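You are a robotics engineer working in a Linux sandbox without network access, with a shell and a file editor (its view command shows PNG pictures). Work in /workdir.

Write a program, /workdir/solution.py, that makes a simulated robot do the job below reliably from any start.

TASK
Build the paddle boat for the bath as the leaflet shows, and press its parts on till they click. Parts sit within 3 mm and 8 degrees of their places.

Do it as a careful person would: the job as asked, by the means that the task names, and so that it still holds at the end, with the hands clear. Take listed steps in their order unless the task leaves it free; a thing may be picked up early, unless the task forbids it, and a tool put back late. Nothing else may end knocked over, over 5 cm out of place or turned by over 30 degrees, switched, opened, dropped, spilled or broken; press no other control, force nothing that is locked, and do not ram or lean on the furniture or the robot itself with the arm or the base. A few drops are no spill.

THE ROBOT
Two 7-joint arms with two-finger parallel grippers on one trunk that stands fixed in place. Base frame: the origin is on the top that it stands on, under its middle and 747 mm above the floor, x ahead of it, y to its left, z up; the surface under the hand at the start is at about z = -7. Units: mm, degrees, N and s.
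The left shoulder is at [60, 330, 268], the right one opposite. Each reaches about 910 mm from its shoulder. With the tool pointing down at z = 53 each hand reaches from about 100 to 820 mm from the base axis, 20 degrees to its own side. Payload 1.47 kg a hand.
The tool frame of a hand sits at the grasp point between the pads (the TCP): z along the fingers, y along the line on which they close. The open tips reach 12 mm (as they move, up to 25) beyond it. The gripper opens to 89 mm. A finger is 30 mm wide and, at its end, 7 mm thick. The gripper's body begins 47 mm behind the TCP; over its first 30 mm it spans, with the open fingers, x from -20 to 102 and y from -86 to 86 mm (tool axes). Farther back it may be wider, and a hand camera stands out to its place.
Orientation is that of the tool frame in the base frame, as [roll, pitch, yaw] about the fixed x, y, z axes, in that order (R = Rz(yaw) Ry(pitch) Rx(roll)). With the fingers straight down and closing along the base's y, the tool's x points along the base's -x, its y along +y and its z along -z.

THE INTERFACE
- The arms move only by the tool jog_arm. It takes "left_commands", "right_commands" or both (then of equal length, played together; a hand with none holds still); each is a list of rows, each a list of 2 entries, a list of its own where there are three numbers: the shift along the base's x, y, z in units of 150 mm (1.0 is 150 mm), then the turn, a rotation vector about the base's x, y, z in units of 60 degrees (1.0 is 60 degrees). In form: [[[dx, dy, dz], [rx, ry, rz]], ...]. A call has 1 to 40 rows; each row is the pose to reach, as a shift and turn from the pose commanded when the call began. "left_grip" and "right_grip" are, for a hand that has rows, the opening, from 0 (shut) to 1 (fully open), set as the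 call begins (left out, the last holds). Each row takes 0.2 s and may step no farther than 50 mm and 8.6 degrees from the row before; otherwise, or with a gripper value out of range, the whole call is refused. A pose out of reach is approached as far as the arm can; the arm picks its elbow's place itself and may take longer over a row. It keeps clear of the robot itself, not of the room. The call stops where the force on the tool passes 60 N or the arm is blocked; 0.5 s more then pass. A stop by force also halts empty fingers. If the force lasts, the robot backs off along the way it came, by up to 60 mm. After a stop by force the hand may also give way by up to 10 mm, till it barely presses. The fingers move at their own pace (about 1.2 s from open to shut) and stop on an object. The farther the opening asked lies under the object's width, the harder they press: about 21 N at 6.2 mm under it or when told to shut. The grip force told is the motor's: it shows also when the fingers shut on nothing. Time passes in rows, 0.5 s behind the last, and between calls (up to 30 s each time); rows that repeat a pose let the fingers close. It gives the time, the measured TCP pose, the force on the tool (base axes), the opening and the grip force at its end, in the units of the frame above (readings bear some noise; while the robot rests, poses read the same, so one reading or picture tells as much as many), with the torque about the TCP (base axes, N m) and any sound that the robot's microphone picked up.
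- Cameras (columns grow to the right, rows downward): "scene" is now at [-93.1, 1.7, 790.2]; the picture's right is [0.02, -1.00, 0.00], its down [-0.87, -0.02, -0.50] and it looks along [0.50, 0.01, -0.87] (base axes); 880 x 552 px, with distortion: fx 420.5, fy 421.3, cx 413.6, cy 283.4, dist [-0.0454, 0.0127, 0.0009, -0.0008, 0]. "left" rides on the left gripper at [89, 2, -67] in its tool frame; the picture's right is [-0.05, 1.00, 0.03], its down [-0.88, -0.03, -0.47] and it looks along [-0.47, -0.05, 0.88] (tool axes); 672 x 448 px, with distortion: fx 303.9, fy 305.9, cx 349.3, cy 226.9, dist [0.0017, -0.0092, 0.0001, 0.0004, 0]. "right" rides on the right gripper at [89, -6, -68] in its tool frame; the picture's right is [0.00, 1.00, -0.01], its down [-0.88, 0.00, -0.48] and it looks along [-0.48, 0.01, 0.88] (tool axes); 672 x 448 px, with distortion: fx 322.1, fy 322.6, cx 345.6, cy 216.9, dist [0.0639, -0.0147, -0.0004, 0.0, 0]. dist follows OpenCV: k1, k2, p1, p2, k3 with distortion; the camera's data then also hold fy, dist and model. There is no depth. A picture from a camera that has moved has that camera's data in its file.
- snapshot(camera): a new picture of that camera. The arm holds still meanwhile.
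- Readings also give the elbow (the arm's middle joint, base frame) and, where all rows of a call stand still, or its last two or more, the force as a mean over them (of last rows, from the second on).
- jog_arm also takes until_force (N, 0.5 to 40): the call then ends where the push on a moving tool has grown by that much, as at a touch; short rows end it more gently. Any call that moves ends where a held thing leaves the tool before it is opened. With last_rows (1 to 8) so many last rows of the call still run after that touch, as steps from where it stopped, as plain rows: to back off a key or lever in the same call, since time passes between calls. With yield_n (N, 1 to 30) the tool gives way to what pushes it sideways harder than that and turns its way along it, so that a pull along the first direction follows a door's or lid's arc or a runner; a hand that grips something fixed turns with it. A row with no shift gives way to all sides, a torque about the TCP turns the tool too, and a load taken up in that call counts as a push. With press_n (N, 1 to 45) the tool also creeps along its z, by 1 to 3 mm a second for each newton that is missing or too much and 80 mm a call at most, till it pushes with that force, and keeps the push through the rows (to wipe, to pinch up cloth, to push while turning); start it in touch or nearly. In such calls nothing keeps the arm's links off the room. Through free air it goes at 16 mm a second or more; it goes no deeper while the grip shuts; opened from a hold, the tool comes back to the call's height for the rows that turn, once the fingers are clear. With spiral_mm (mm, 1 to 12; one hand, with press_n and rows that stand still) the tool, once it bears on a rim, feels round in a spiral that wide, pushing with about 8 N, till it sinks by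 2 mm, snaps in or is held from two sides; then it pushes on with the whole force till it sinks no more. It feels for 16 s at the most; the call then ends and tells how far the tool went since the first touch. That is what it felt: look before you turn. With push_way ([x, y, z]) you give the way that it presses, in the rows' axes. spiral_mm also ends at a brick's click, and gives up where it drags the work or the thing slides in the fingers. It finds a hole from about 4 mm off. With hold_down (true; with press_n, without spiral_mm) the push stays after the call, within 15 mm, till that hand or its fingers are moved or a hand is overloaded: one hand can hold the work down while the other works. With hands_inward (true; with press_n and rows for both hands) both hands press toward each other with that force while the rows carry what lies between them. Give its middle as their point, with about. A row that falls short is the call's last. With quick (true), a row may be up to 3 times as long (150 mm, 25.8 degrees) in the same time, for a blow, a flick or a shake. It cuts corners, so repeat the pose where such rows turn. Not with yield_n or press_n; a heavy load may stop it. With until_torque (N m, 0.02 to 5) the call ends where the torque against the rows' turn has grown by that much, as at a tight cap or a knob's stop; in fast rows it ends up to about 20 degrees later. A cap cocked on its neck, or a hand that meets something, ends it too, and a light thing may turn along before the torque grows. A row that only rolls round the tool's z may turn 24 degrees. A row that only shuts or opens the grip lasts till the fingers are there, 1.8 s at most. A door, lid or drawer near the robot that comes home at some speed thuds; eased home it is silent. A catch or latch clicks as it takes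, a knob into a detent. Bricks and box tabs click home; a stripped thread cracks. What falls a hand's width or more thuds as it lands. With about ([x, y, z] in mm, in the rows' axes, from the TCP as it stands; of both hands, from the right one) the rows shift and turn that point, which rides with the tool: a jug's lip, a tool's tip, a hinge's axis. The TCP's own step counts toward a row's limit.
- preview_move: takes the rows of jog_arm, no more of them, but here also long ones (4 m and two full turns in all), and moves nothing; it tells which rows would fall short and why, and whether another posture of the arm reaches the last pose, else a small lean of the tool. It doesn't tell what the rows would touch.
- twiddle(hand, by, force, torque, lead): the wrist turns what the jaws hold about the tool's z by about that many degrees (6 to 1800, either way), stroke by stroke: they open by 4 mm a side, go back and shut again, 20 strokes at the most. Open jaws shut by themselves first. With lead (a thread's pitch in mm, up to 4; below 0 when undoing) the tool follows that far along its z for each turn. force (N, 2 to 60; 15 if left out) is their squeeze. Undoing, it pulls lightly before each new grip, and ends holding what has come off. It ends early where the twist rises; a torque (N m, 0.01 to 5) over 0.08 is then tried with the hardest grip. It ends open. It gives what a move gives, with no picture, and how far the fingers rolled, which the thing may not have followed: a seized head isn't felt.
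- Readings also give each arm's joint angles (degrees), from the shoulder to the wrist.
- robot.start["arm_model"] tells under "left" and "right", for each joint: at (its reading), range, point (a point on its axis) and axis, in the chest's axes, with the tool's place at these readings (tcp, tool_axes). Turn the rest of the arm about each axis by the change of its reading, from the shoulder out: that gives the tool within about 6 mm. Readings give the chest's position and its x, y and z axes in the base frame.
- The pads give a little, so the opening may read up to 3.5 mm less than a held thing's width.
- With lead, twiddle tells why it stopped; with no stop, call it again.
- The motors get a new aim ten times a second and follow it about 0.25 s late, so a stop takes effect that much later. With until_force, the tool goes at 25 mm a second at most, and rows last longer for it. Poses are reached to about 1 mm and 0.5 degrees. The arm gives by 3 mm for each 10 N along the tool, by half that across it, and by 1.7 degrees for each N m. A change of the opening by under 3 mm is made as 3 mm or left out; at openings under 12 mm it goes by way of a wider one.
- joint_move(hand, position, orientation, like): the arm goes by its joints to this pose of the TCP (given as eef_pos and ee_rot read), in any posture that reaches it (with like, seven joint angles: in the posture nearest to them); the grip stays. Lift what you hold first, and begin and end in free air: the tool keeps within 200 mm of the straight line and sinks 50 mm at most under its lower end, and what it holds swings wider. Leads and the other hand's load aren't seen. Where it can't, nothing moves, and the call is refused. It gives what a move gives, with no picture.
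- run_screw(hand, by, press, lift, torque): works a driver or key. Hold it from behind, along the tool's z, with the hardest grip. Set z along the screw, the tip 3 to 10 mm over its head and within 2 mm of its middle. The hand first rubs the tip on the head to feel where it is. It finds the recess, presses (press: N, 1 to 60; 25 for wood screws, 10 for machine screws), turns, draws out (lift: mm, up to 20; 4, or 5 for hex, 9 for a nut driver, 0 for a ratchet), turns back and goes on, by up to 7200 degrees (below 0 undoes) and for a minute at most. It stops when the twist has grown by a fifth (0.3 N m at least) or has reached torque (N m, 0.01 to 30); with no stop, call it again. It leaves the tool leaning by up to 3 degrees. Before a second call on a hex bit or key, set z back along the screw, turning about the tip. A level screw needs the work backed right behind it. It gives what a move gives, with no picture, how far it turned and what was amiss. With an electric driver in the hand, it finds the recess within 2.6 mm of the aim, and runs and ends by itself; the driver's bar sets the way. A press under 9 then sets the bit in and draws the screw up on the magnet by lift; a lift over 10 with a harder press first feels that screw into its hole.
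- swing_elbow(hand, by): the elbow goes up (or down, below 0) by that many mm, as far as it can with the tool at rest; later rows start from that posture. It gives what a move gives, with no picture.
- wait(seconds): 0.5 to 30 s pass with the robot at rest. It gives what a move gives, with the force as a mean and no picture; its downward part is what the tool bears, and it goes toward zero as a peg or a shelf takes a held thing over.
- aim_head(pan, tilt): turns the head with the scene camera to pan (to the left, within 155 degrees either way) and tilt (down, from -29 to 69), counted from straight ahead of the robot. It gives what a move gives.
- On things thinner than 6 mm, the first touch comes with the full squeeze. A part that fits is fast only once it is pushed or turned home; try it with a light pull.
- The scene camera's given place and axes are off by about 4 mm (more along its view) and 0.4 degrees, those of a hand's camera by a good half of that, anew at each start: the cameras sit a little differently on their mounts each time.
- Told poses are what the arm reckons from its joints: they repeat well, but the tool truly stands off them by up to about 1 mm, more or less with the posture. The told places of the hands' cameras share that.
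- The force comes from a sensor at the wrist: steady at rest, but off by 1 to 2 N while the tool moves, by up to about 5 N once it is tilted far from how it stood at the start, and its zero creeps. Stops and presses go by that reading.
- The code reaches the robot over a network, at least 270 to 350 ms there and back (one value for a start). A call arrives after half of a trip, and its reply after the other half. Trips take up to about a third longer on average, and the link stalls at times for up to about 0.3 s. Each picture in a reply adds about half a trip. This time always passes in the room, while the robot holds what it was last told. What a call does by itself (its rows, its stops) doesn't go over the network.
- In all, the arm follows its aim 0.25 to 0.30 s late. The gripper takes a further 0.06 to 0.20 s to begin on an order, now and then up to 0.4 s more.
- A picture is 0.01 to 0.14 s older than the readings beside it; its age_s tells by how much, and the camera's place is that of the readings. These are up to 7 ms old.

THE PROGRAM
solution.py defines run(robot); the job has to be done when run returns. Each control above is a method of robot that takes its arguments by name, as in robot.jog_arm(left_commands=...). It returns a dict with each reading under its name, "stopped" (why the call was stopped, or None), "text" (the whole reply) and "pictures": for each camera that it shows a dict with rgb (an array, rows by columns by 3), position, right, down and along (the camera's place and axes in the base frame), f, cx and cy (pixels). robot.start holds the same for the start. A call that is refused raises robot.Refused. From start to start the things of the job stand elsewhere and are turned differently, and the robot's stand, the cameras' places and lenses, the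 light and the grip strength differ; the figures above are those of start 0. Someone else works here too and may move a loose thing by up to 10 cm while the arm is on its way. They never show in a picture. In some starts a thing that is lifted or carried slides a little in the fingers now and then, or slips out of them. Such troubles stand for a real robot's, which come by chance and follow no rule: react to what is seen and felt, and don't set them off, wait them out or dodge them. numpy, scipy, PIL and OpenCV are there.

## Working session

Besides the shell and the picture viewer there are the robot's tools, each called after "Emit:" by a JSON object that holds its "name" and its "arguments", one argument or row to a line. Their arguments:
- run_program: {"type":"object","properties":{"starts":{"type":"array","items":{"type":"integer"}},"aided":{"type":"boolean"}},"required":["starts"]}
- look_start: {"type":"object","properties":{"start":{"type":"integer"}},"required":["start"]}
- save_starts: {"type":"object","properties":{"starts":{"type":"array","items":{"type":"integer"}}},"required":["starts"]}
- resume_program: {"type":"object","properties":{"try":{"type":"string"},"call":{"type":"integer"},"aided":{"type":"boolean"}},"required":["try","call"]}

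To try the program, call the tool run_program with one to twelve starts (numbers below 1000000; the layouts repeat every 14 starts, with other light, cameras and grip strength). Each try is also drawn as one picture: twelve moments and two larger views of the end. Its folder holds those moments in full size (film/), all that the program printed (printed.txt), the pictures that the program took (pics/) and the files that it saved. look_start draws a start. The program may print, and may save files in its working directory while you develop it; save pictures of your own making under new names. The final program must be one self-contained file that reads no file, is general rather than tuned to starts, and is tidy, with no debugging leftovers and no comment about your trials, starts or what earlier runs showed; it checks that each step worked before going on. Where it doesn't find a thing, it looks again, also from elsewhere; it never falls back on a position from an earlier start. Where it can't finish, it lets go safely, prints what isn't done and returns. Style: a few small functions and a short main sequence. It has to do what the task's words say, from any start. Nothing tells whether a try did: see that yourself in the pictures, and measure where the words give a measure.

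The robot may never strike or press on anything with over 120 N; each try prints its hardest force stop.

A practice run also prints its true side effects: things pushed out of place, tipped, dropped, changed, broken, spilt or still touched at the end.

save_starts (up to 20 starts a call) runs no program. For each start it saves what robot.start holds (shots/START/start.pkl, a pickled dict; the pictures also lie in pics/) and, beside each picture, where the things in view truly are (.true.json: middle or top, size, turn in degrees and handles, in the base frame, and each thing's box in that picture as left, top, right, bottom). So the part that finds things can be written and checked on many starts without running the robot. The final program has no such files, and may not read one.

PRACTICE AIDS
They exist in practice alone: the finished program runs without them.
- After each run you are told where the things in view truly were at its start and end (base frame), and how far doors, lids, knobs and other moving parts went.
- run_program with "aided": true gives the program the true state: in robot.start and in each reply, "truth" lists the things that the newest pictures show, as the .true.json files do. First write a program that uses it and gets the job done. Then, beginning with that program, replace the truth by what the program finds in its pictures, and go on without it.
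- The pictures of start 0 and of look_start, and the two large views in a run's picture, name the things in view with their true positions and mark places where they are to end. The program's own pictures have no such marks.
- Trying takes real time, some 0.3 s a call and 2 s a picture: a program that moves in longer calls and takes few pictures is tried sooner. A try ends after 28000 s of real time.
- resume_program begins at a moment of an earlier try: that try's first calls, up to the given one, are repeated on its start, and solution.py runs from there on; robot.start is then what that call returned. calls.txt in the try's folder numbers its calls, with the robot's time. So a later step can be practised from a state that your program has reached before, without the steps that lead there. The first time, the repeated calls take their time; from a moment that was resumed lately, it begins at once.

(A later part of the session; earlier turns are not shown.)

```bash
cd /workdir && cat src/a_geometry.py src/b_shapes.py src/c_parts.py
```

```text
"""Builds the paddle boat: finds each part by its shape, stands it up if need be, and presses it on.

Lengths are in mm. A pose is a 4x4 matrix. A part's origin is under its middle, with z up as it is
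fitted and x toward the bow.
"""
import copy
import functools
import itertools
from collections import namedtuple
from contextlib import contextmanager, nullcontext, suppress

import cv2
import numpy as np
from scipy import ndimage
from scipy.optimize import least_squares
from scipy.sparse.csgraph import dijkstra
from scipy.spatial import ConvexHull, cKDTree
from scipy.spatial.distance import cdist
from scipy.spatial.transform import Rotation

HANDS = ("left", "right")
UP = np.array([0.0, 0.0, 1.0])
inverse, norm = np.linalg.inv, np.linalg.norm


class Failed(Exception):
    """A step did not work."""


# ---------------------------------------------------------------- poses

def unit(v):
    v = np.asarray(v, float)
    return v / np.sqrt(np.einsum("...i,...i", v, v) + 1e-18)[..., None]


def pose(place=(0, 0, 0), turn=(0, 0, 0)):
    """The pose at a place, turned by a rotation vector in degrees."""
    out = np.eye(4)
    out[:3, :3] = cv2.Rodrigues(np.radians(np.asarray(turn, float)))[0]
    out[:3, 3] = place
    return out


def yawed(angle):
    return pose(turn=(0, 0, angle))


def apply(at, points):
    return np.asarray(points, float) @ at[:3, :3].T + at[:3, 3]


def between(a, b):
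    """The shift and the turn that lead from pose a to pose b."""
    turn = Rotation.from_matrix(b[:3, :3] @ a[:3, :3].T).as_rotvec(degrees=True)
    return b[:3, 3] - a[:3, 3], turn


def apart(a, b):
    return tuple(norm(v) for v in between(a, b))


def lean(at):
    """Degrees between a pose's z and the vertical."""
    return np.degrees(np.arccos(np.clip(at[..., 2, 2], -1, 1)))


def levelled(at):
    return pose(at[:3, 3]) @ yawed(np.degrees(np.arctan2(at[1, 0], at[0, 0])))


def grid(*axes):
    return np.stack(np.meshgrid(*axes, indexing="ij"), -1).reshape(-1, len(axes)).astype(float)


def ball_gap(a, b):
    """The distance between two sets of balls (x, y, z, radius)."""
    return (cdist(a[:, :3], b[:, :3]) - a[:, 3:] - b[:, 3]).min()


def draw_by_weight(weights, count):
    """So many indices, spread evenly by weight."""
    return np.searchsorted(np.cumsum(weights), (np.arange(count) + 0.5) / count * np.sum(weights))


# ---------------------------------------------------------------- shapes

BLUE, RED, ORANGE, YELLOW, GREEN, WHITE, GREY, BLACK, BOARD, ANY = range(10)


def loft(core, out, profile, colour):
    """A solid as a stack of rings; each step of the profile is (offset, z) or (offset, z, colour).

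    A profile that ends where it began is a hoop; any other gets flat ends.
    """
    rings = [np.c_[core + out * step[0], np.full(len(out), step[1])] for step in profile]
    colours = [step[2] if len(step) > 2 else colour for step in profile]
    if profile[0] == profile[-1]:
        return np.array(rings), colours[1:]
    ends = [np.broadcast_to(ring.mean(0), ring.shape) for ring in (rings[0], rings[-1])]
    return np.array([ends[0], *rings, ends[1]]), colours + colours[-1:]


def circle(degrees):
    return np.c_[np.cos(np.radians(degrees)), np.sin(np.radians(degrees))]


def lathe(profile, colour, x=0, y=0):
    return loft(np.array([x, y]), circle(np.arange(0, 360, 12)), profile, colour)


def block(length, width, profile, colour, corner=1.0, x=0, y=0):
    signs = np.repeat([[1, 1], [-1, 1], [-1, -1], [1, -1]], 3, 0)
    out = circle(np.add.outer([0, 90, 180, 270], [0, 45, 90]).ravel())
    core = signs * [length / 2 - corner, width / 2 - corner] + out * corner + [x, y]
    return loft(core, signs, profile, colour)


def peg(size, low, high, chamfer=1.0):
    return [(size, low), (size, high - chamfer), (size - chamfer, high)]


def socket(size, depth):
    return [(size, depth, ANY), (size, 0, ANY)]


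def arc(radius, z, across, up, degrees):
    return [(round(radius + across * c, 3), round(z + up * s, 3)) for c, s in circle(degrees)]


def moved(solid, place=(0, 0, 0), turn=(0, 0, 0)):
    return apply(pose(place, turn), solid[0]), solid[1]


class Shape:
    """The faces of some solids, with points spread over their edges and, one to each grain of area, their skin."""

    def __init__(self, solids, scale=1.0, grain=0.5):
        faces, edges = zip(*(self.mesh(rings * scale, colours) for rings, colours in solids))
        self.faces, self.normals, colours = (np.concatenate(v) for v in zip(*faces))
        start, run, sides, marked = (np.concatenate(v) for v in zip(*edges))
        corners = self.faces.reshape(-1, 3)
        self.middle = (corners.min(0) + corners.max(0)) / 2
        self.radius = norm(corners - self.middle, axis=1).max()
        firm = np.concatenate([solid[0].reshape(-1, 3) for solid in solids if solid is not BEAK])
        self.corners = np.unique((firm * scale).round(2), axis=0)
        length = norm(run, axis=1)
        count = np.ceil(length / np.clip(self.radius / 20, 1, 2.5)).astype(int)
        i = np.repeat(np.arange(len(count)), count)
        share = (np.arange(len(i)) - (np.cumsum(count) - count)[i] + 0.5) / count[i]
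        self.edge, self.edge_run = start[i] + run[i] * share[:, None], unit(run[i])
        self.edge_sides, self.edge_marked, self.edge_length = sides[i], marked[i], length[i] / count[i]
        self.edge_sharp = (sides[i, 0] * sides[i, 1]).sum(1) < 0.75
        self.spread_skin(colours, grain)
        self.planes = ConvexHull(self.corners).equations

    def holds(self, points, margin=0):
        """Which points lie within the shape's convex hull."""
        return (points @ self.planes[:, :3].T + self.planes[:, 3]).max(1) < margin

    @staticmethod
    def mesh(rings, colours):
        ahead = np.roll(rings, -1, 1)
        normals = unit(np.cross(ahead[1:] - rings[:-1], rings[1:] - ahead[:-1]))
        tint = np.repeat(np.array(colours)[:, None], rings.shape[1], 1)
        faces = np.concatenate([np.stack([rings[:-1], ahead[:-1], ahead[1:]], 2),
                                np.stack([rings[:-1], ahead[1:], rings[1:]], 2)]).reshape(-1, 3, 3)
        real = norm(np.cross(faces[:, 1] - faces[:, 0], faces[:, 2] - faces[:, 0]), axis=1) > 1e-3
        own = np.r_[normals, normals].reshape(-1, 3)
        neighbour = np.r_[np.roll(normals, 1, 0), np.roll(normals, 1, 1)].reshape(-1, 3)
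        start = np.r_[rings[:-1], rings[:-1]].reshape(-1, 3)
        run = np.r_[ahead[:-1], rings[1:]].reshape(-1, 3) - start
        marked = np.r_[tint != np.roll(tint, 1, 0), np.zeros(tint.shape, bool)].ravel()
        return ((faces[real], own[real], np.r_[tint, tint].ravel()[real]),
                (start, run, np.stack([own, neighbour], 1), marked))

    def spread_skin(self, colours, grain):
        sides = self.faces[:, 1:] - self.faces[:, :1]
        area = np.cumsum(norm(np.cross(sides[:, 0], sides[:, 1]), axis=1) / 2)
        i = np.searchsorted(area, np.arange(0, area[-1], grain))
        mix = np.random.default_rng(0).dirichlet([1, 1, 1], len(i))
        self.dust = np.einsum("nk,nkj->nj", mix, self.faces[i])
        some = slice(None, None, min(len(i) // 300, 50))
        self.skin, self.skin_normals, self.skin_colours = self.dust[some], self.normals[i[some]], colours[i[some]]


# ---------------------------------------------------------------- the kit, at its nominal size

def hull_solids():
    half = [(-75.2, 40), (60, 40), (95, 30), (118, 14.2)]
    deck = np.array([(x, -y) for x, y in half] + [(126.2, 0)] + half[::-1])
    sides = [(-7.6, 0, RED), (0, 18, RED), (0, 35.2), (-0.5, 36)]
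    hatch = [(0, z) for z in (36, 40.4, 41.2, 41.2, 39.7, 18)]
    rings, colours = loft(deck, (deck - [4, 0]) / [79, 40], sides + hatch, BLUE)
    limits = np.array([(39, 22.7), (39, 22.7), (38.2, 21.9), (26.3, 14.3)] + [(24.8, 12.8)] * 3)[:, None]
    rings[5:, :, :2] = np.clip(rings[5:, :, :2], -limits, limits)
    studs = [lathe(peg(4.4, 36, 44), BLUE, x, y) for x, y in ((-61.4, 22.1), (-61.4, -22.1), (66.1, 0), (103.3, 0))]
    arms = [block(54.3, 10.7, peg(0, 18.8, 29.9, 0.6), BLUE, 0.7, -99.15, y) for y in (-33.6, 33.6)]
    prongs = [block(5.3, 9, peg(0, 29.9, 46), BLUE, 1, x, y) for x in (-119.9, -105.3) for y in (-33.6, 33.6)]
    return [(rings, colours), *studs, *arms, *prongs]


def wheel_solids():
    rims = [lathe([(22, a), (27.8, a), (27.8, a + 2.6), (22, a + 2.6), (22, a)], YELLOW) for a in (-22, 19.4)]
    paddles = [moved(block(53.2, 2.6, [(0, -20.4), (0, 20.4)], YELLOW, 0.2), turn=(0, 0, a)) for a in (0, 60, 120)]
    return [moved(s, (0, 0, 27.8), (90, 0, 0)) for s in (*rims, *paddles, lathe([(4.1, -39), (4.1, 39)], WHITE))]


def porthole(radius, x, z, width):
    return moved(lathe([(radius, -width / 2 - 0.1), (radius, width / 2 + 0.1)], ANY), (x, 0, z), (90, 0, 0))


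def pennant():
    corners = np.array([(-6, 4.3), (-6, 22.6), (-30.5, 13.9)])
    return moved(loft(corners, 0 * corners, [(0, -0.8), (0, 0.8)], GREEN), turn=(90, 0, 0))


BEAK = lathe(arc(0, 28.9, 5.4, 2.2, np.arange(-75, 76, 30)), ORANGE, 9.7)
SOLIDS = {
    "hull": hull_solids(),
    "cabin": [block(86, 53, socket(-3.5, 14) + peg(0, 0, 32), WHITE, 5), lathe(peg(6.9, 32, 40), WHITE, -21),
              block(26, 30, peg(0, 32, 39), WHITE, 2, 22), *(porthole(5, x, 18.6, 53) for x in (-27, -9, 9, 27))],
    "wheel": wheel_solids(),
    "wheelhouse": [block(34, 38, socket(-3.5, 7) + peg(0, 0, 26), GREEN, 3.6),
                   block(26, 30, peg(0, 26, 32), GREEN, 2), porthole(7.2, 0, 15.5, 38)],
    "roof": [block(40, 46, socket(-6.5, 7) + [(0, 0), (0, 12), (-2.5, 14)], RED, 3)],
    "ballast": [block(48.6, 24.7, [(-1, 0)] + peg(0, 1, 31), GREY, 1.8)],
    "ring": [lathe(arc(17.2, 5.9, 4.5, 5.9, np.arange(0, 361, 20)), ORANGE)],
    "duck": [lathe(socket(4.8, 9) + [(12.5, 0), (12.5, 19), (11, 22.4)], YELLOW),
             lathe(arc(0, 30.9, 10.6, 10.6, np.arange(-60, 61, 20)), YELLOW), lathe(peg(7.5, 38.4, 44), BLUE),
             BEAK, *(lathe(arc(0, 33.9, 1.4, 1.4, np.arange(-75, 76, 30)), BLACK, 8.6, y) for y in (-5.1, 5.1))],
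    "stack": [lathe(socket(7.4, 8) + peg(12.1, 0, 40, 0.7) + peg(7.1, 40, 47), YELLOW)],
    "mast": [lathe(socket(5, 9) + peg(10.5, 0, 15.6) + [(6.1, 15.6), (6.1, 69.3)] + peg(4.1, 69.3, 80), WHITE)],
    "vent": [lathe(socket(5.2, 9) + [(8.5, 0), (8.5, 23.7)], WHITE),
             lathe([(8.5, 23.7), (11.2, 25.7), (11.2, 29.7), (8.7, 32.5), (3.8, 34)], ORANGE)],
    "crown": [lathe(socket(7.5, 8) + [(14.4, 0), (14.4, 14.3), (10.1, 15), (1, 15, GREY)], BLACK)],
    "flag": [lathe(socket(4.8, 9) + peg(7.9, 0, 24, 0.7), GREEN), pennant()],
    "clip": [block(27, 16, socket(-3, 8) + peg(0, 0, 15, 0.7), RED, 1.5)],
}


def faces(way, width, half, low, high, aside=0, cost=0):
    """A hold on two sides, with the jaws closing at some angle about z, or at any if that is None."""
    points = grid(np.linspace(-half, half, 9), np.linspace(low, high, 9))
    return Hold(way, pose((0, aside, 0)), width, points, cost)


def ends(length, radius, askew=0):
    """A hold on the top and the bottom, square or so many degrees askew."""
    return Hold(90, pose(UP * length / 2, (90 + askew, 0, 0)), length + abs(askew) * radius / 40,
                radius * circle(np.arange(0, 360, 10)), 2 * abs(askew))


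def axle_end(side, angle):
    """A hold on one end of the wheel's axle, with the jaws closing at some angle about it."""
    return Hold(0, pose((32 * side, 0, 27.8), (angle, 0, 0)), 8.2, grid(range(-4, 5), [0]), cost=100, slope=1)


# A hold: its angle about z, a frame along whose y the jaws close, the width between them, the points
# (x, z) that a pad can touch, a cost if it is a makeshift, and how steeply the jaws may close.
Hold = namedtuple("Hold", "way frame width points cost slope", defaults=[0, 0.45])
# A kind of part: the degrees about z after which it looks the same (0: round), each (tilt, roll) in
# which it usually rests, those that it takes only after a fall, and its holds.
Kind = namedtuple("Kind", "turn rests rare holds")
UPRIGHT, TIPPED = [(0, 0)], [(180, 0), (90, 0), (90, 90)]
KINDS = {
    "hull": Kind(360, UPRIGHT, [], [faces(90, 27.2, 8, 22, 35, aside) for aside in (-26.4, 26.4)]),
    "cabin": Kind(360, UPRIGHT, TIPPED + [(90, 180), (90, 270)], [faces(90, 53, 14, 8, 31)]),
    "wheel": Kind(180, [(tilt, 0) for tilt in (-15, 0, 15, 30)], [(54, 90)],
                  [Hold(90, pose(), 44, 26.5 * circle(np.arange(0, 360, 10)) + [0, 27.8]),
                   *(axle_end(side, angle) for side in (-1, 1) for angle in range(0, 180, 10))]),
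    "wheelhouse": Kind(180, UPRIGHT, TIPPED, [faces(0, 34, 14, 3, 25), faces(90, 38, 13, 3, 25)]),
    "roof": Kind(180, UPRIGHT, TIPPED, [faces(0, 40, 14, 1, 12), faces(90, 46, 14, 1, 12)]),
    "ballast": Kind(180, UPRIGHT, TIPPED[1:], [faces(90, 24.6, 14, 14, 30), faces(0, 48.7, 10, 14, 30)]),
    "ring": Kind(0, UPRIGHT, [], [faces(None, 42.5, 0, 4, 8)]),
    "duck": Kind(360, [(98, roll) for roll in range(0, 360, 45)] + UPRIGHT, [],
                 [faces(None, 24.8, 0, 1, 19), faces(None, 28.4, 0, 1, 19, cost=20), ends(44, 6)]),
    "stack": Kind(0, [(90, 0)] + UPRIGHT, [], [faces(None, 24, 0, 14, 39), ends(47, 6)]),
    "mast": Kind(0, [(94.7, 0)] + UPRIGHT, [],
                 [faces(None, 12.2, 0, 22, 42), faces(None, 12.2, 0, 42, 62), faces(None, 21, 0, 1, 14)]),
    "vent": Kind(0, [(83.5, 0)] + UPRIGHT, [(158, 0), (180, 0)],
                 [faces(None, 22.8, 0, 23.6, 28.2), ends(34, 4), faces(None, 17, 0, 3, 16)]),
    "crown": Kind(0, UPRIGHT, TIPPED[:2], [faces(None, 28.8, 0, 1, 14)]),
    "flag": Kind(360, [(90, 97), (90, 263)] + UPRIGHT, TIPPED[:1],
                 [faces(90, 15.8, 0, 2, 23), *(ends(24, 7, askew) for askew in (0, -14, 14))]),
    "clip": Kind(180, UPRIGHT, TIPPED, [faces(0, 27, 6.5, 1, 14), faces(90, 16, 12, 1, 14)]),
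}

# The leaflet's steps in their order: the part, its place on the hull, over how many mm it slides on,
# and, if it has no catch to click, how high over its place it is let go.
Step = namedtuple("Step", "name place travel drop", defaults=[0])
STEPS = [
    Step("ballast", (0, 0, 18), 23, 4),
    Step("cabin", (0, 0, 36), 13),
    Step("wheel", (-112.6, 0, 6.2), 16, 1),
    Step("clip", (-112.6, 33.6, 40), 6),
    Step("clip", (-112.6, -33.6, 40), 6),
    Step("vent", (-61.4, 22.1, 36), 8),
    Step("vent", (-61.4, -22.1, 36), 8),
    Step("stack", (-21, 0, 68), 8),
    Step("wheelhouse", (22, 0, 68), 7),
    Step("ring", (-21, 0, 68), 47, 3),
    Step("crown", (-21, 0, 108), 7),
    Step("roof", (22, 0, 94), 6),
    Step("duck", (66.1, 0, 36), 8),
    Step("mast", (103.3, 0, 36), 8),
    Step("flag", (103.3, 0, 105.3), 11),
]
FOREDECK = np.array([84.7, 0, 36])
BOARD_SIZE = np.array([670, 330, 7])
BOARD_TOP = Shape([block(*BOARD_SIZE[:2], [(0, -1), (0, 0)], BOARD)], grain=200)
LEAFLET = Shape([moved(block(420, 297, [(0, -2), (0, 0)], ANY, y=148.5), turn=(60, 0, 0))], grain=200)
```

```bash
cd /workdir && cat src/d_views.py src/e_finding.py
```

```text
# ---------------------------------------------------------------- pictures and edge fitting

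class View:
    """An undistorted picture with its camera's pose and the things that may hide others in it.

    The maps that are made from a picture are large, so they are kept only for the few views in use.
    """

    def __init__(self, picture):
        self.matrix = np.array([[picture["f"], 0, picture["cx"]],
                                [0, picture.get("fy", picture["f"]), picture["cy"]], [0, 0, 1.0]])
        self.size = np.array(picture["rgb"].shape[1::-1])
        maps = cv2.initUndistortRectifyMap(self.matrix, np.array(picture.get("dist", [0.0] * 5), float),
                                           None, self.matrix, tuple(self.size), cv2.CV_32F)
        self.rgb = cv2.remap(np.ascontiguousarray(picture["rgb"]), *maps, cv2.INTER_CUBIC,
                             borderMode=cv2.BORDER_REPLICATE)
        self.camera = pose(picture["position"])
        axes = np.c_[picture["right"], picture["down"], picture["along"]]
        self.camera[:3, :3] = Rotation.from_matrix(axes).as_matrix()
        self.open, self.fingers, self.robot = np.ones(self.rgb.shape[:2], bool), [], []
        self.hand = self.tool = None

    @property
    def eye(self):
        return self.camera[:3, 3]

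    @property
    def colours(self):
        return classify(self, tuple(self.hand.tint))

    @property
    @functools.lru_cache(5)
    def lab(self):
        return cv2.GaussianBlur(cv2.cvtColor(np.float32(self.rgb) / 255, cv2.COLOR_RGB2Lab), (0, 0), 0.6)

    @property
    @functools.lru_cache(5)
    def edges(self):
        """For eight directions, how clear an edge there is at or next to each pixel."""
        across, down = (cv2.Sobel(self.lab, -1, *order, scale=1 / 8) for order in ((1, 0), (0, 1)))
        xx, xy, yy = (np.einsum("ijk,ijk->ij", *pair) for pair in ((across, across), (across, down), (down, down)))
        slopes = (c * c * xx + 2 * c * s * xy + s * s * yy for c, s in np.float32(circle(np.arange(8) * 22.5)))
        return np.array([cv2.dilate(np.uint8(255 * slope / (4 * (xx + yy) - 3 * slope + 12)), np.ones((3, 3)))
                         for slope in slopes])

    def project(self, points):
        """Pixels and depths."""
        local = (points - self.eye) @ self.camera[:3, :3] @ self.matrix.T
        depth = np.maximum(local[..., 2], 1.0)
        return local[..., :2] / depth[..., None], depth

    def read(self, image, pixels, *layer):
        x, y = (np.clip(pixels[..., k] + 0.5, 0.0, self.size[k] - 1.0).astype(int) for k in (0, 1))
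        return image[(*layer, y, x)]

    def cover(self, bodies):
        """Leaves out the parts of the picture that some convex bodies hide."""
        self.open = np.ones(self.rgb.shape[:2], bool)
        for pixels, depth in map(self.project, bodies):
            if depth.min() > 10:
                cv2.fillConvexPoly(self.open.view(np.uint8), cv2.convexHull(np.int32(pixels)), 0)

    def shows(self, pixels):
        return ((pixels > 4) & (pixels < self.size - 5)).all(-1) & self.read(self.open, pixels)


def hidden(eye, points, things):
    """Which points lie behind one of the (shape, pose) pairs."""
    out = np.zeros(len(points), bool)
    for shape, at in things:
        origin = apply(inverse(at), eye)
        rays = apply(inverse(at), points) - origin
        middle = shape.middle - origin
        near = middle @ middle - (unit(rays) @ middle) ** 2 < shape.radius ** 2
        if near.any():
            rays = np.float32(rays[near] - 1.5 * unit(rays[near])).T
            offset = np.einsum("ij,ij->i", shape.faces[:, 0] - origin, shape.normals)
            front = offset < -1e-6
            faces = shape.faces[front].transpose(1, 0, 2) - origin
            inside = (np.float32(np.cross(faces, np.roll(faces, 1, 0))) @ rays > 0).all(0)
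            out[near] |= (inside & (np.float32(shape.normals[front] / offset[front, None]) @ rays > 1)).any(0)
    return out


def outline(view, shape, at, others=(), most=4000, silhouette=False):
    """The edge points of a shape that show in a view, their normals in the picture, and their weights."""
    facing = np.einsum("nkj,nj->nk", shape.edge_sides, unit(apply(inverse(at), view.eye) - shape.edge))
    rim = facing[:, 0] * facing[:, 1] < 0
    i = np.flatnonzero(rim | ((facing.min(1) > 0.15) & (shape.edge_sharp | shape.edge_marked)))
    stride = 1 + len(i) // most
    i = i[::stride]
    bulge = unit(shape.edge_sides[i].sum(1))
    seen = view.shows(view.project(apply(at, shape.edge[i]))[0])
    probes = apply(at, shape.edge[i] + 0.2 * bulge)[seen]
    seen[seen] = ~hidden(view.eye, probes + silhouette * (probes - view.eye), [(shape, at), *others])
    i, bulge = i[seen], bulge[seen]
    pixels = view.project(apply(at, shape.edge[i]))[0]
    run = view.project(apply(at, shape.edge[i] + shape.edge_run[i]))[0] - pixels
    outward = view.project(apply(at, shape.edge[i] + bulge))[0] - pixels
    across = run[:, ::-1] * [1, -1]
    normals = unit(np.where((rim & ~shape.edge_sharp)[i, None], outward, across))
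    normals *= np.where((normals * outward).sum(1) < 0, -1, 1)[:, None]
    weights = stride * shape.edge_length[i] * np.abs((across * normals).sum(1))
    return shape.edge[i], normals, weights * np.where((rim | shape.edge_marked)[i], 1, 0.2)


def find_edges(view, pixels, normals, span):
    """For each pixel, how far along its normal the likeliest edge lies, and how clear it is (0 to 1)."""
    steps = np.arange(-span - 1, span + 1.01, 0.5)
    line = pixels[:, None] + steps[:, None] * normals[:, None]
    along = (normals[:, ::-1] * [1, -1])[:, None]
    strips = [cv2.remap(view.lab, np.float32(line + k * along), None, cv2.INTER_CUBIC,
                        borderMode=cv2.BORDER_REPLICATE) for k in (-1, 0, 1)]
    mean = sum(strips) / 3
    slope = norm(mean[:, 2:] - mean[:, :-2], axis=2)
    sideways = norm(strips[2] - strips[0], axis=2)[:, 2:-2] / 2
    before, here, after = slope[:, :-2], slope[:, 1:-1], slope[:, 2:]
    clear = here ** 2 / (here ** 2 + 9) * ((here >= before) & (here > after) & (sideways < 0.6 * here))
    best = np.arange(len(line)), (clear * here ** 0.3 * np.exp(-(steps[2:-2] / span) ** 2)).argmax(1)
    bend = np.minimum(before[best] + after[best] - 2 * here[best], -1e-6)
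    return steps[2:-2][best[1]] + np.clip((before[best] - after[best]) / bend / 4, -0.25, 0.25), clear[best]


def fit(views, shape, at, doubt, others=(), spans=(6, 4, 2.5, 2), frame=None, focus=None, silhouette=False):
    """Moves a shape till its edges lie on those of the views; gives its pose and the share that agree.

    doubt: how far it may be off, as shift (3), turn (3) and size (in percent) in the given frame.
    focus: a point of the shape around which the edges count most.
    """
    frame = pose(apply(at, shape.middle)) if frame is None else frame
    local, free = inverse(frame) @ at, np.flatnonzero(doubt)
    basis = np.eye(7)[free] * np.array(doubt, float)[free, None]

    def placed(x):
        v = x @ basis
        return frame @ pose(v[:3], v[3:6]) @ np.diag([1 + v[6] / 100] * 3 + [1]) @ local

    def misses(x):
        now = placed(x)
        return np.concatenate([(v.project(apply(now, p))[0] * n).sum(1) - aim for v, p, n, aim in pairs])

    x = np.zeros(len(free))
    for span in spans:
        pairs, weights, clarity = [], [], []
        for view in views:
            points, normals, weight = outline(view, shape, placed(x), others, silhouette=silhouette)
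            if len(points) > 8:
                pixels = view.project(apply(placed(x), points))[0]
                offset, clear = find_edges(view, pixels, normals, span)
                pairs.append((view, points, normals, (pixels * normals).sum(1) + offset))
                weights.append(weight if focus is None else weight / (1 + ((points - focus) ** 2).sum(1) / 900))
                clarity.append(clear)
        if not pairs:
            return at, 0.0
        weights, clarity = np.concatenate(weights), np.concatenate(clarity)
        for _ in range(4):
            miss = misses(x)
            slopes = np.array([(misses(x + d) - miss) / 1e-3 for d in np.eye(len(x)) * 1e-3])
            trust = 0.3 * weights * clarity / (1 + (miss / (0.35 * span)) ** 2) ** 2
            x = x - np.linalg.solve((slopes * trust) @ slopes.T + np.eye(len(x)), (slopes * trust) @ miss + x)
    return placed(x), np.average(clarity * np.exp(-misses(x) ** 2 / 1.5), weights=weights + 1e-9)


# ---------------------------------------------------------------- finding things

BOARD_TINT = np.array([0.92, 1.0, 0.95])
MAP_X, MAP_Y = np.arange(-40, 1080, 4), np.arange(-900, 900, 4)


def within(value, low, high, soft):
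    return np.clip(np.minimum(value - low, high - value) / soft + 0.5, 0, 1)


def board_tint(views, middle):
    """The board's colour in one camera: the least red of the dull colours round a point on it."""
    points = middle + grid(range(-200, 201, 8), range(-200, 201, 8), [0])
    seen = [(view, view.project(points)[0]) for view in views]
    rgb = np.concatenate([view.read(cv2.blur(view.rgb, (5, 5)), at[view.shows(at)]) for view, at in seen]) + 1.0
    rgb = rgb[(rgb.min(1) > 0.65 * rgb.max(1)) & (rgb.min(1) > 45) & (rgb.max(1) < 245)]
    if len(rgb) < 300:
        return BOARD_TINT
    rgb = rgb[np.argsort(rgb[:, 0] / rgb[:, 1:].mean(1))[len(rgb) // 10:len(rgb) // 2]]
    return np.median(rgb / rgb[:, 1:2], axis=0)


@functools.lru_cache(5)
def classify(view, tint):
    """For each of the kit's colours, how well each pixel of a view matches it (0 to 255)."""
    rgb = (np.float32(cv2.GaussianBlur(view.rgb, (0, 0), 0.8)) + 1) / np.float32(tint)
    hue, sat, value = cv2.split(cv2.cvtColor(rgb * np.float32(BOARD_TINT), cv2.COLOR_RGB2HSV))
    hue = (hue + 60) % 360 - 60
    likeness = within(np.ptp(np.log(cv2.split(cv2.blur(rgb, (5, 5)))), 0), -1, 0.2, 0.4) * (value > 35) * view.open
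    board = within(likeness, 0.75, 2, 0.1)
    value /= np.median(value[board > 0.5]) if board.mean() > 0.05 else 0.7 * np.median(value)
    warm = (hue > 10) & (hue < 55) & (sat > 0.15)
    vivid = within(sat, 0.35, 2, 0.15)
    if warm.mean() > 0.08:
        unlike_table = np.hypot((hue - np.median(hue[warm])) / 7, (sat - np.median(sat[warm])) / 0.13)
        vivid *= np.maximum(within(unlike_table, 1, 99, 0.6), 0.4)
    pale = within(sat, -1, 0.17, 0.08)
    layers = (
        within(hue, 197, 245, 10) * within(sat, 0.2, 2, 0.1), within(hue, -30, 19, 8) * within(sat, 0.3, 2, 0.15),
        within(hue, 11, 38, 6) * vivid, within(hue, 37, 68, 6) * vivid,
        within(hue, 80, 140, 10) * within(sat, 0.22, 2, 0.1),
        pale * np.maximum(within(value, 1.2, 9, 0.3), (0.6 - 0.25 * board) * (value > 0.55)),
        pale * np.maximum(within(value, 1.12, 1.9, 0.2), 0.7 - 0.3 * board),
        within(value, -1, 0.55, 0.3) * within(sat * value, -1, 0.12, 0.08), likeness * (value > 0.4) * (value < 1.5))
    return np.array([np.uint8(255 * layer) for layer in layers])


def oddness(view):
    """How much each pixel stands out against the ground round it (0 to 1)."""
    ground = cv2.resize(cv2.medianBlur(view.rgb[::4, ::4].copy(), 31), tuple(view.size))
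    contrast = (view.lab - cv2.cvtColor(np.float32(ground) / 255, cv2.COLOR_RGB2Lab)) ** 2 @ np.float32([1, 3, 3])
    return contrast / (contrast + 400)


def plan_view(views, images, z):
    """The mean of one image for each view, as seen from straight above the level z."""
    points, total, weight = grid(MAP_X, MAP_Y, [z]), 0, 1e-3
    for view, image in zip(views, images):
        pixels = view.project(points)[0]
        trust = view.shows(pixels) * (300 / norm(points - view.eye, axis=1)) ** 3
        total, weight = total + trust * view.read(image, pixels) / 255, weight + trust
    return (total / weight).reshape(len(MAP_X), -1)


def blobs(views, shape, levels):
    """Places where a patch of a shape's colours stands out, by itself or against the ground, and how clearly."""
    colours = np.flatnonzero(np.bincount(shape.skin_colours)[:BOARD] > 0.08 * len(shape.skin))
    size, masks = shape.radius / 4, [view.colours[colours].max(0) for view in views]
    odd = [np.uint8(mask * oddness(view) + 0.5) for view, mask in zip(views, masks)] if size < 20 else masks
    window, found = int(min(size, 7)) * 2 + 1, []
    for z in levels:
        for shown in (ndimage.grey_closing(np.sqrt(plan_view(views, odd, z)), 6), plan_view(views, masks, z)):
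            peaks = ndimage.gaussian_filter(shown, size / 3) - ndimage.gaussian_filter(shown, size)
            i, j = np.nonzero((peaks == ndimage.maximum_filter(peaks, window)) & (peaks > 0.04))
            found.append(np.c_[MAP_X[i], MAP_Y[j], np.full(len(i), z), peaks[i, j]])
    found = np.concatenate(found)
    return found[:, :3], found[:, 3]


def spread_out(spots, costs, count, distance):
    """The indices of the cheapest few spots that lie some distance apart."""
    for _ in range(count):
        if np.isfinite(costs).any():
            yield (i := np.argmin(costs))
            costs = np.where(norm(spots - spots[i], axis=1) < distance, np.inf, costs)


def colour_share(view, shape, at, offsets, others=()):
    """For some offsets in the picture, how much of a shape's visible skin has its colour."""
    points = apply(at, shape.skin)
    facing = (shape.skin_normals @ at[:3, :3].T * unit(view.eye - points)).sum(1)
    rarity = np.bincount(shape.skin_colours)[shape.skin_colours] ** -0.5
    i = draw_by_weight(facing * (facing > 0.3) * (shape.skin_colours != ANY) * rarity, 48)
    i = i[view.shows(view.project(points[i])[0]) & ~hidden(view.eye, points[i], [(shape, at), *others])]
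    hits = view.read(view.colours, view.project(points[i])[0] + offsets[:, None], shape.skin_colours[i])
    return (hits.sum(1) / 255 + 0.5) / (len(i) + 1)


def edge_share(view, shape, at, offsets):
    """For some offsets in the picture, how much of a shape's outline lies near like edges."""
    points, normals, weights = outline(view, shape, at, most=90)
    way = np.rint(np.arctan2(normals[:, 1], normals[:, 0]) * 8 / np.pi).astype(int) % 8
    hits = view.read(view.edges, view.project(apply(at, points))[0] + offsets[:, None], way)
    return hits @ weights / (255 * weights.sum() + 1)


def resting(shape, turned, place):
    """The pose in which a shape, turned so, rests with its middle over a place."""
    corners, middle = apply(turned, shape.corners), apply(turned, shape.middle)
    return pose(place - np.array([*middle[:2], corners[:, 2].min()])) @ turned


def guesses(views, part, rests, place, levels):
    """The likeliest few poses of a part that rests near a place, on one of some levels."""
    shape, found = part.shape, []
    steps = np.linspace(-1, 1, 17) * (8 + 0.45 * shape.radius)
    shifts = grid(steps, steps, np.subtract(levels, levels[0]))
    for tilt, roll in rests:
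        turn = 360 if tilt % 180 and (roll or part.name != "wheel") else part.kind.turn
        for yaw in np.arange(0, turn or 1, np.clip(450 // shape.radius, 5, 15)):
            at = resting(shape, yawed(yaw) @ pose(turn=(0, tilt, 0)) @ yawed(roll), [*place[:2], levels[0]])
            middle, score = apply(at, shape.middle), 0
            for view in views:
                offsets = view.project(middle + shifts)[0] - view.project(middle)[0]
                score += edge_share(view, shape, at, offsets) * (0.3 + colour_share(view, shape, at, offsets))
            found.append((score.max(), pose(shifts[score.argmax()]) @ at))
    found.sort(key=lambda pair: -pair[0])
    distinct = []
    for score, at in found:
        if score > 0.8 * found[0][0] and len(distinct) < 4 and all(apart(at, other)[1] > 25 for other in distinct):
            distinct.append(at)
    return distinct


# A match: the share of a shape's outline that some views bear out, that share weighed by how much
# outline there is, and the pose.
Match = namedtuple("Match", "share proof at")
NO_MATCH, SURE = Match(0, 0, None), 0.55


def best_match(matches, by="share"):
    return max(matches, key=lambda match: getattr(match, by), default=NO_MATCH)


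def refine(views, shape, at, others, doubt=(4, 4, 2, 6, 6, 8, 0), favour=1.0, **options):
    """Fits a shape and tells how well its edges and colours agree."""
    at, share = fit(views, shape, at, doubt, others, **options)
    lengths = [outline(view, shape, at, others)[2].sum() for view in views]
    colours = [colour_share(view, shape, at, np.zeros((1, 2)), others)[0] for view in views]
    share *= np.interp(np.dot(colours, lengths) / max(sum(lengths), 60), [0.1, 0.5, 1], [0, 0.9, 1])
    return Match(share, favour * share * np.sqrt(sum(lengths)), at)


def best_views(views, point, radius, others, count=3):
    """The nearest views that show most of a disc round a point."""
    probes = point + 0.7 * radius * unit(grid([-1, 0, 1], [-1, 0, 1], [0]))
    shown = [np.mean(view.shows(view.project(probes)[0]) & ~hidden(view.eye, probes, others)) for view in views]
    worth = [share ** 2 / norm(view.eye - point) for view, share in zip(views, shown)]
    return [views[i] for i in np.argsort(worth)[::-1] if shown[i] > 0.4][:count]
```

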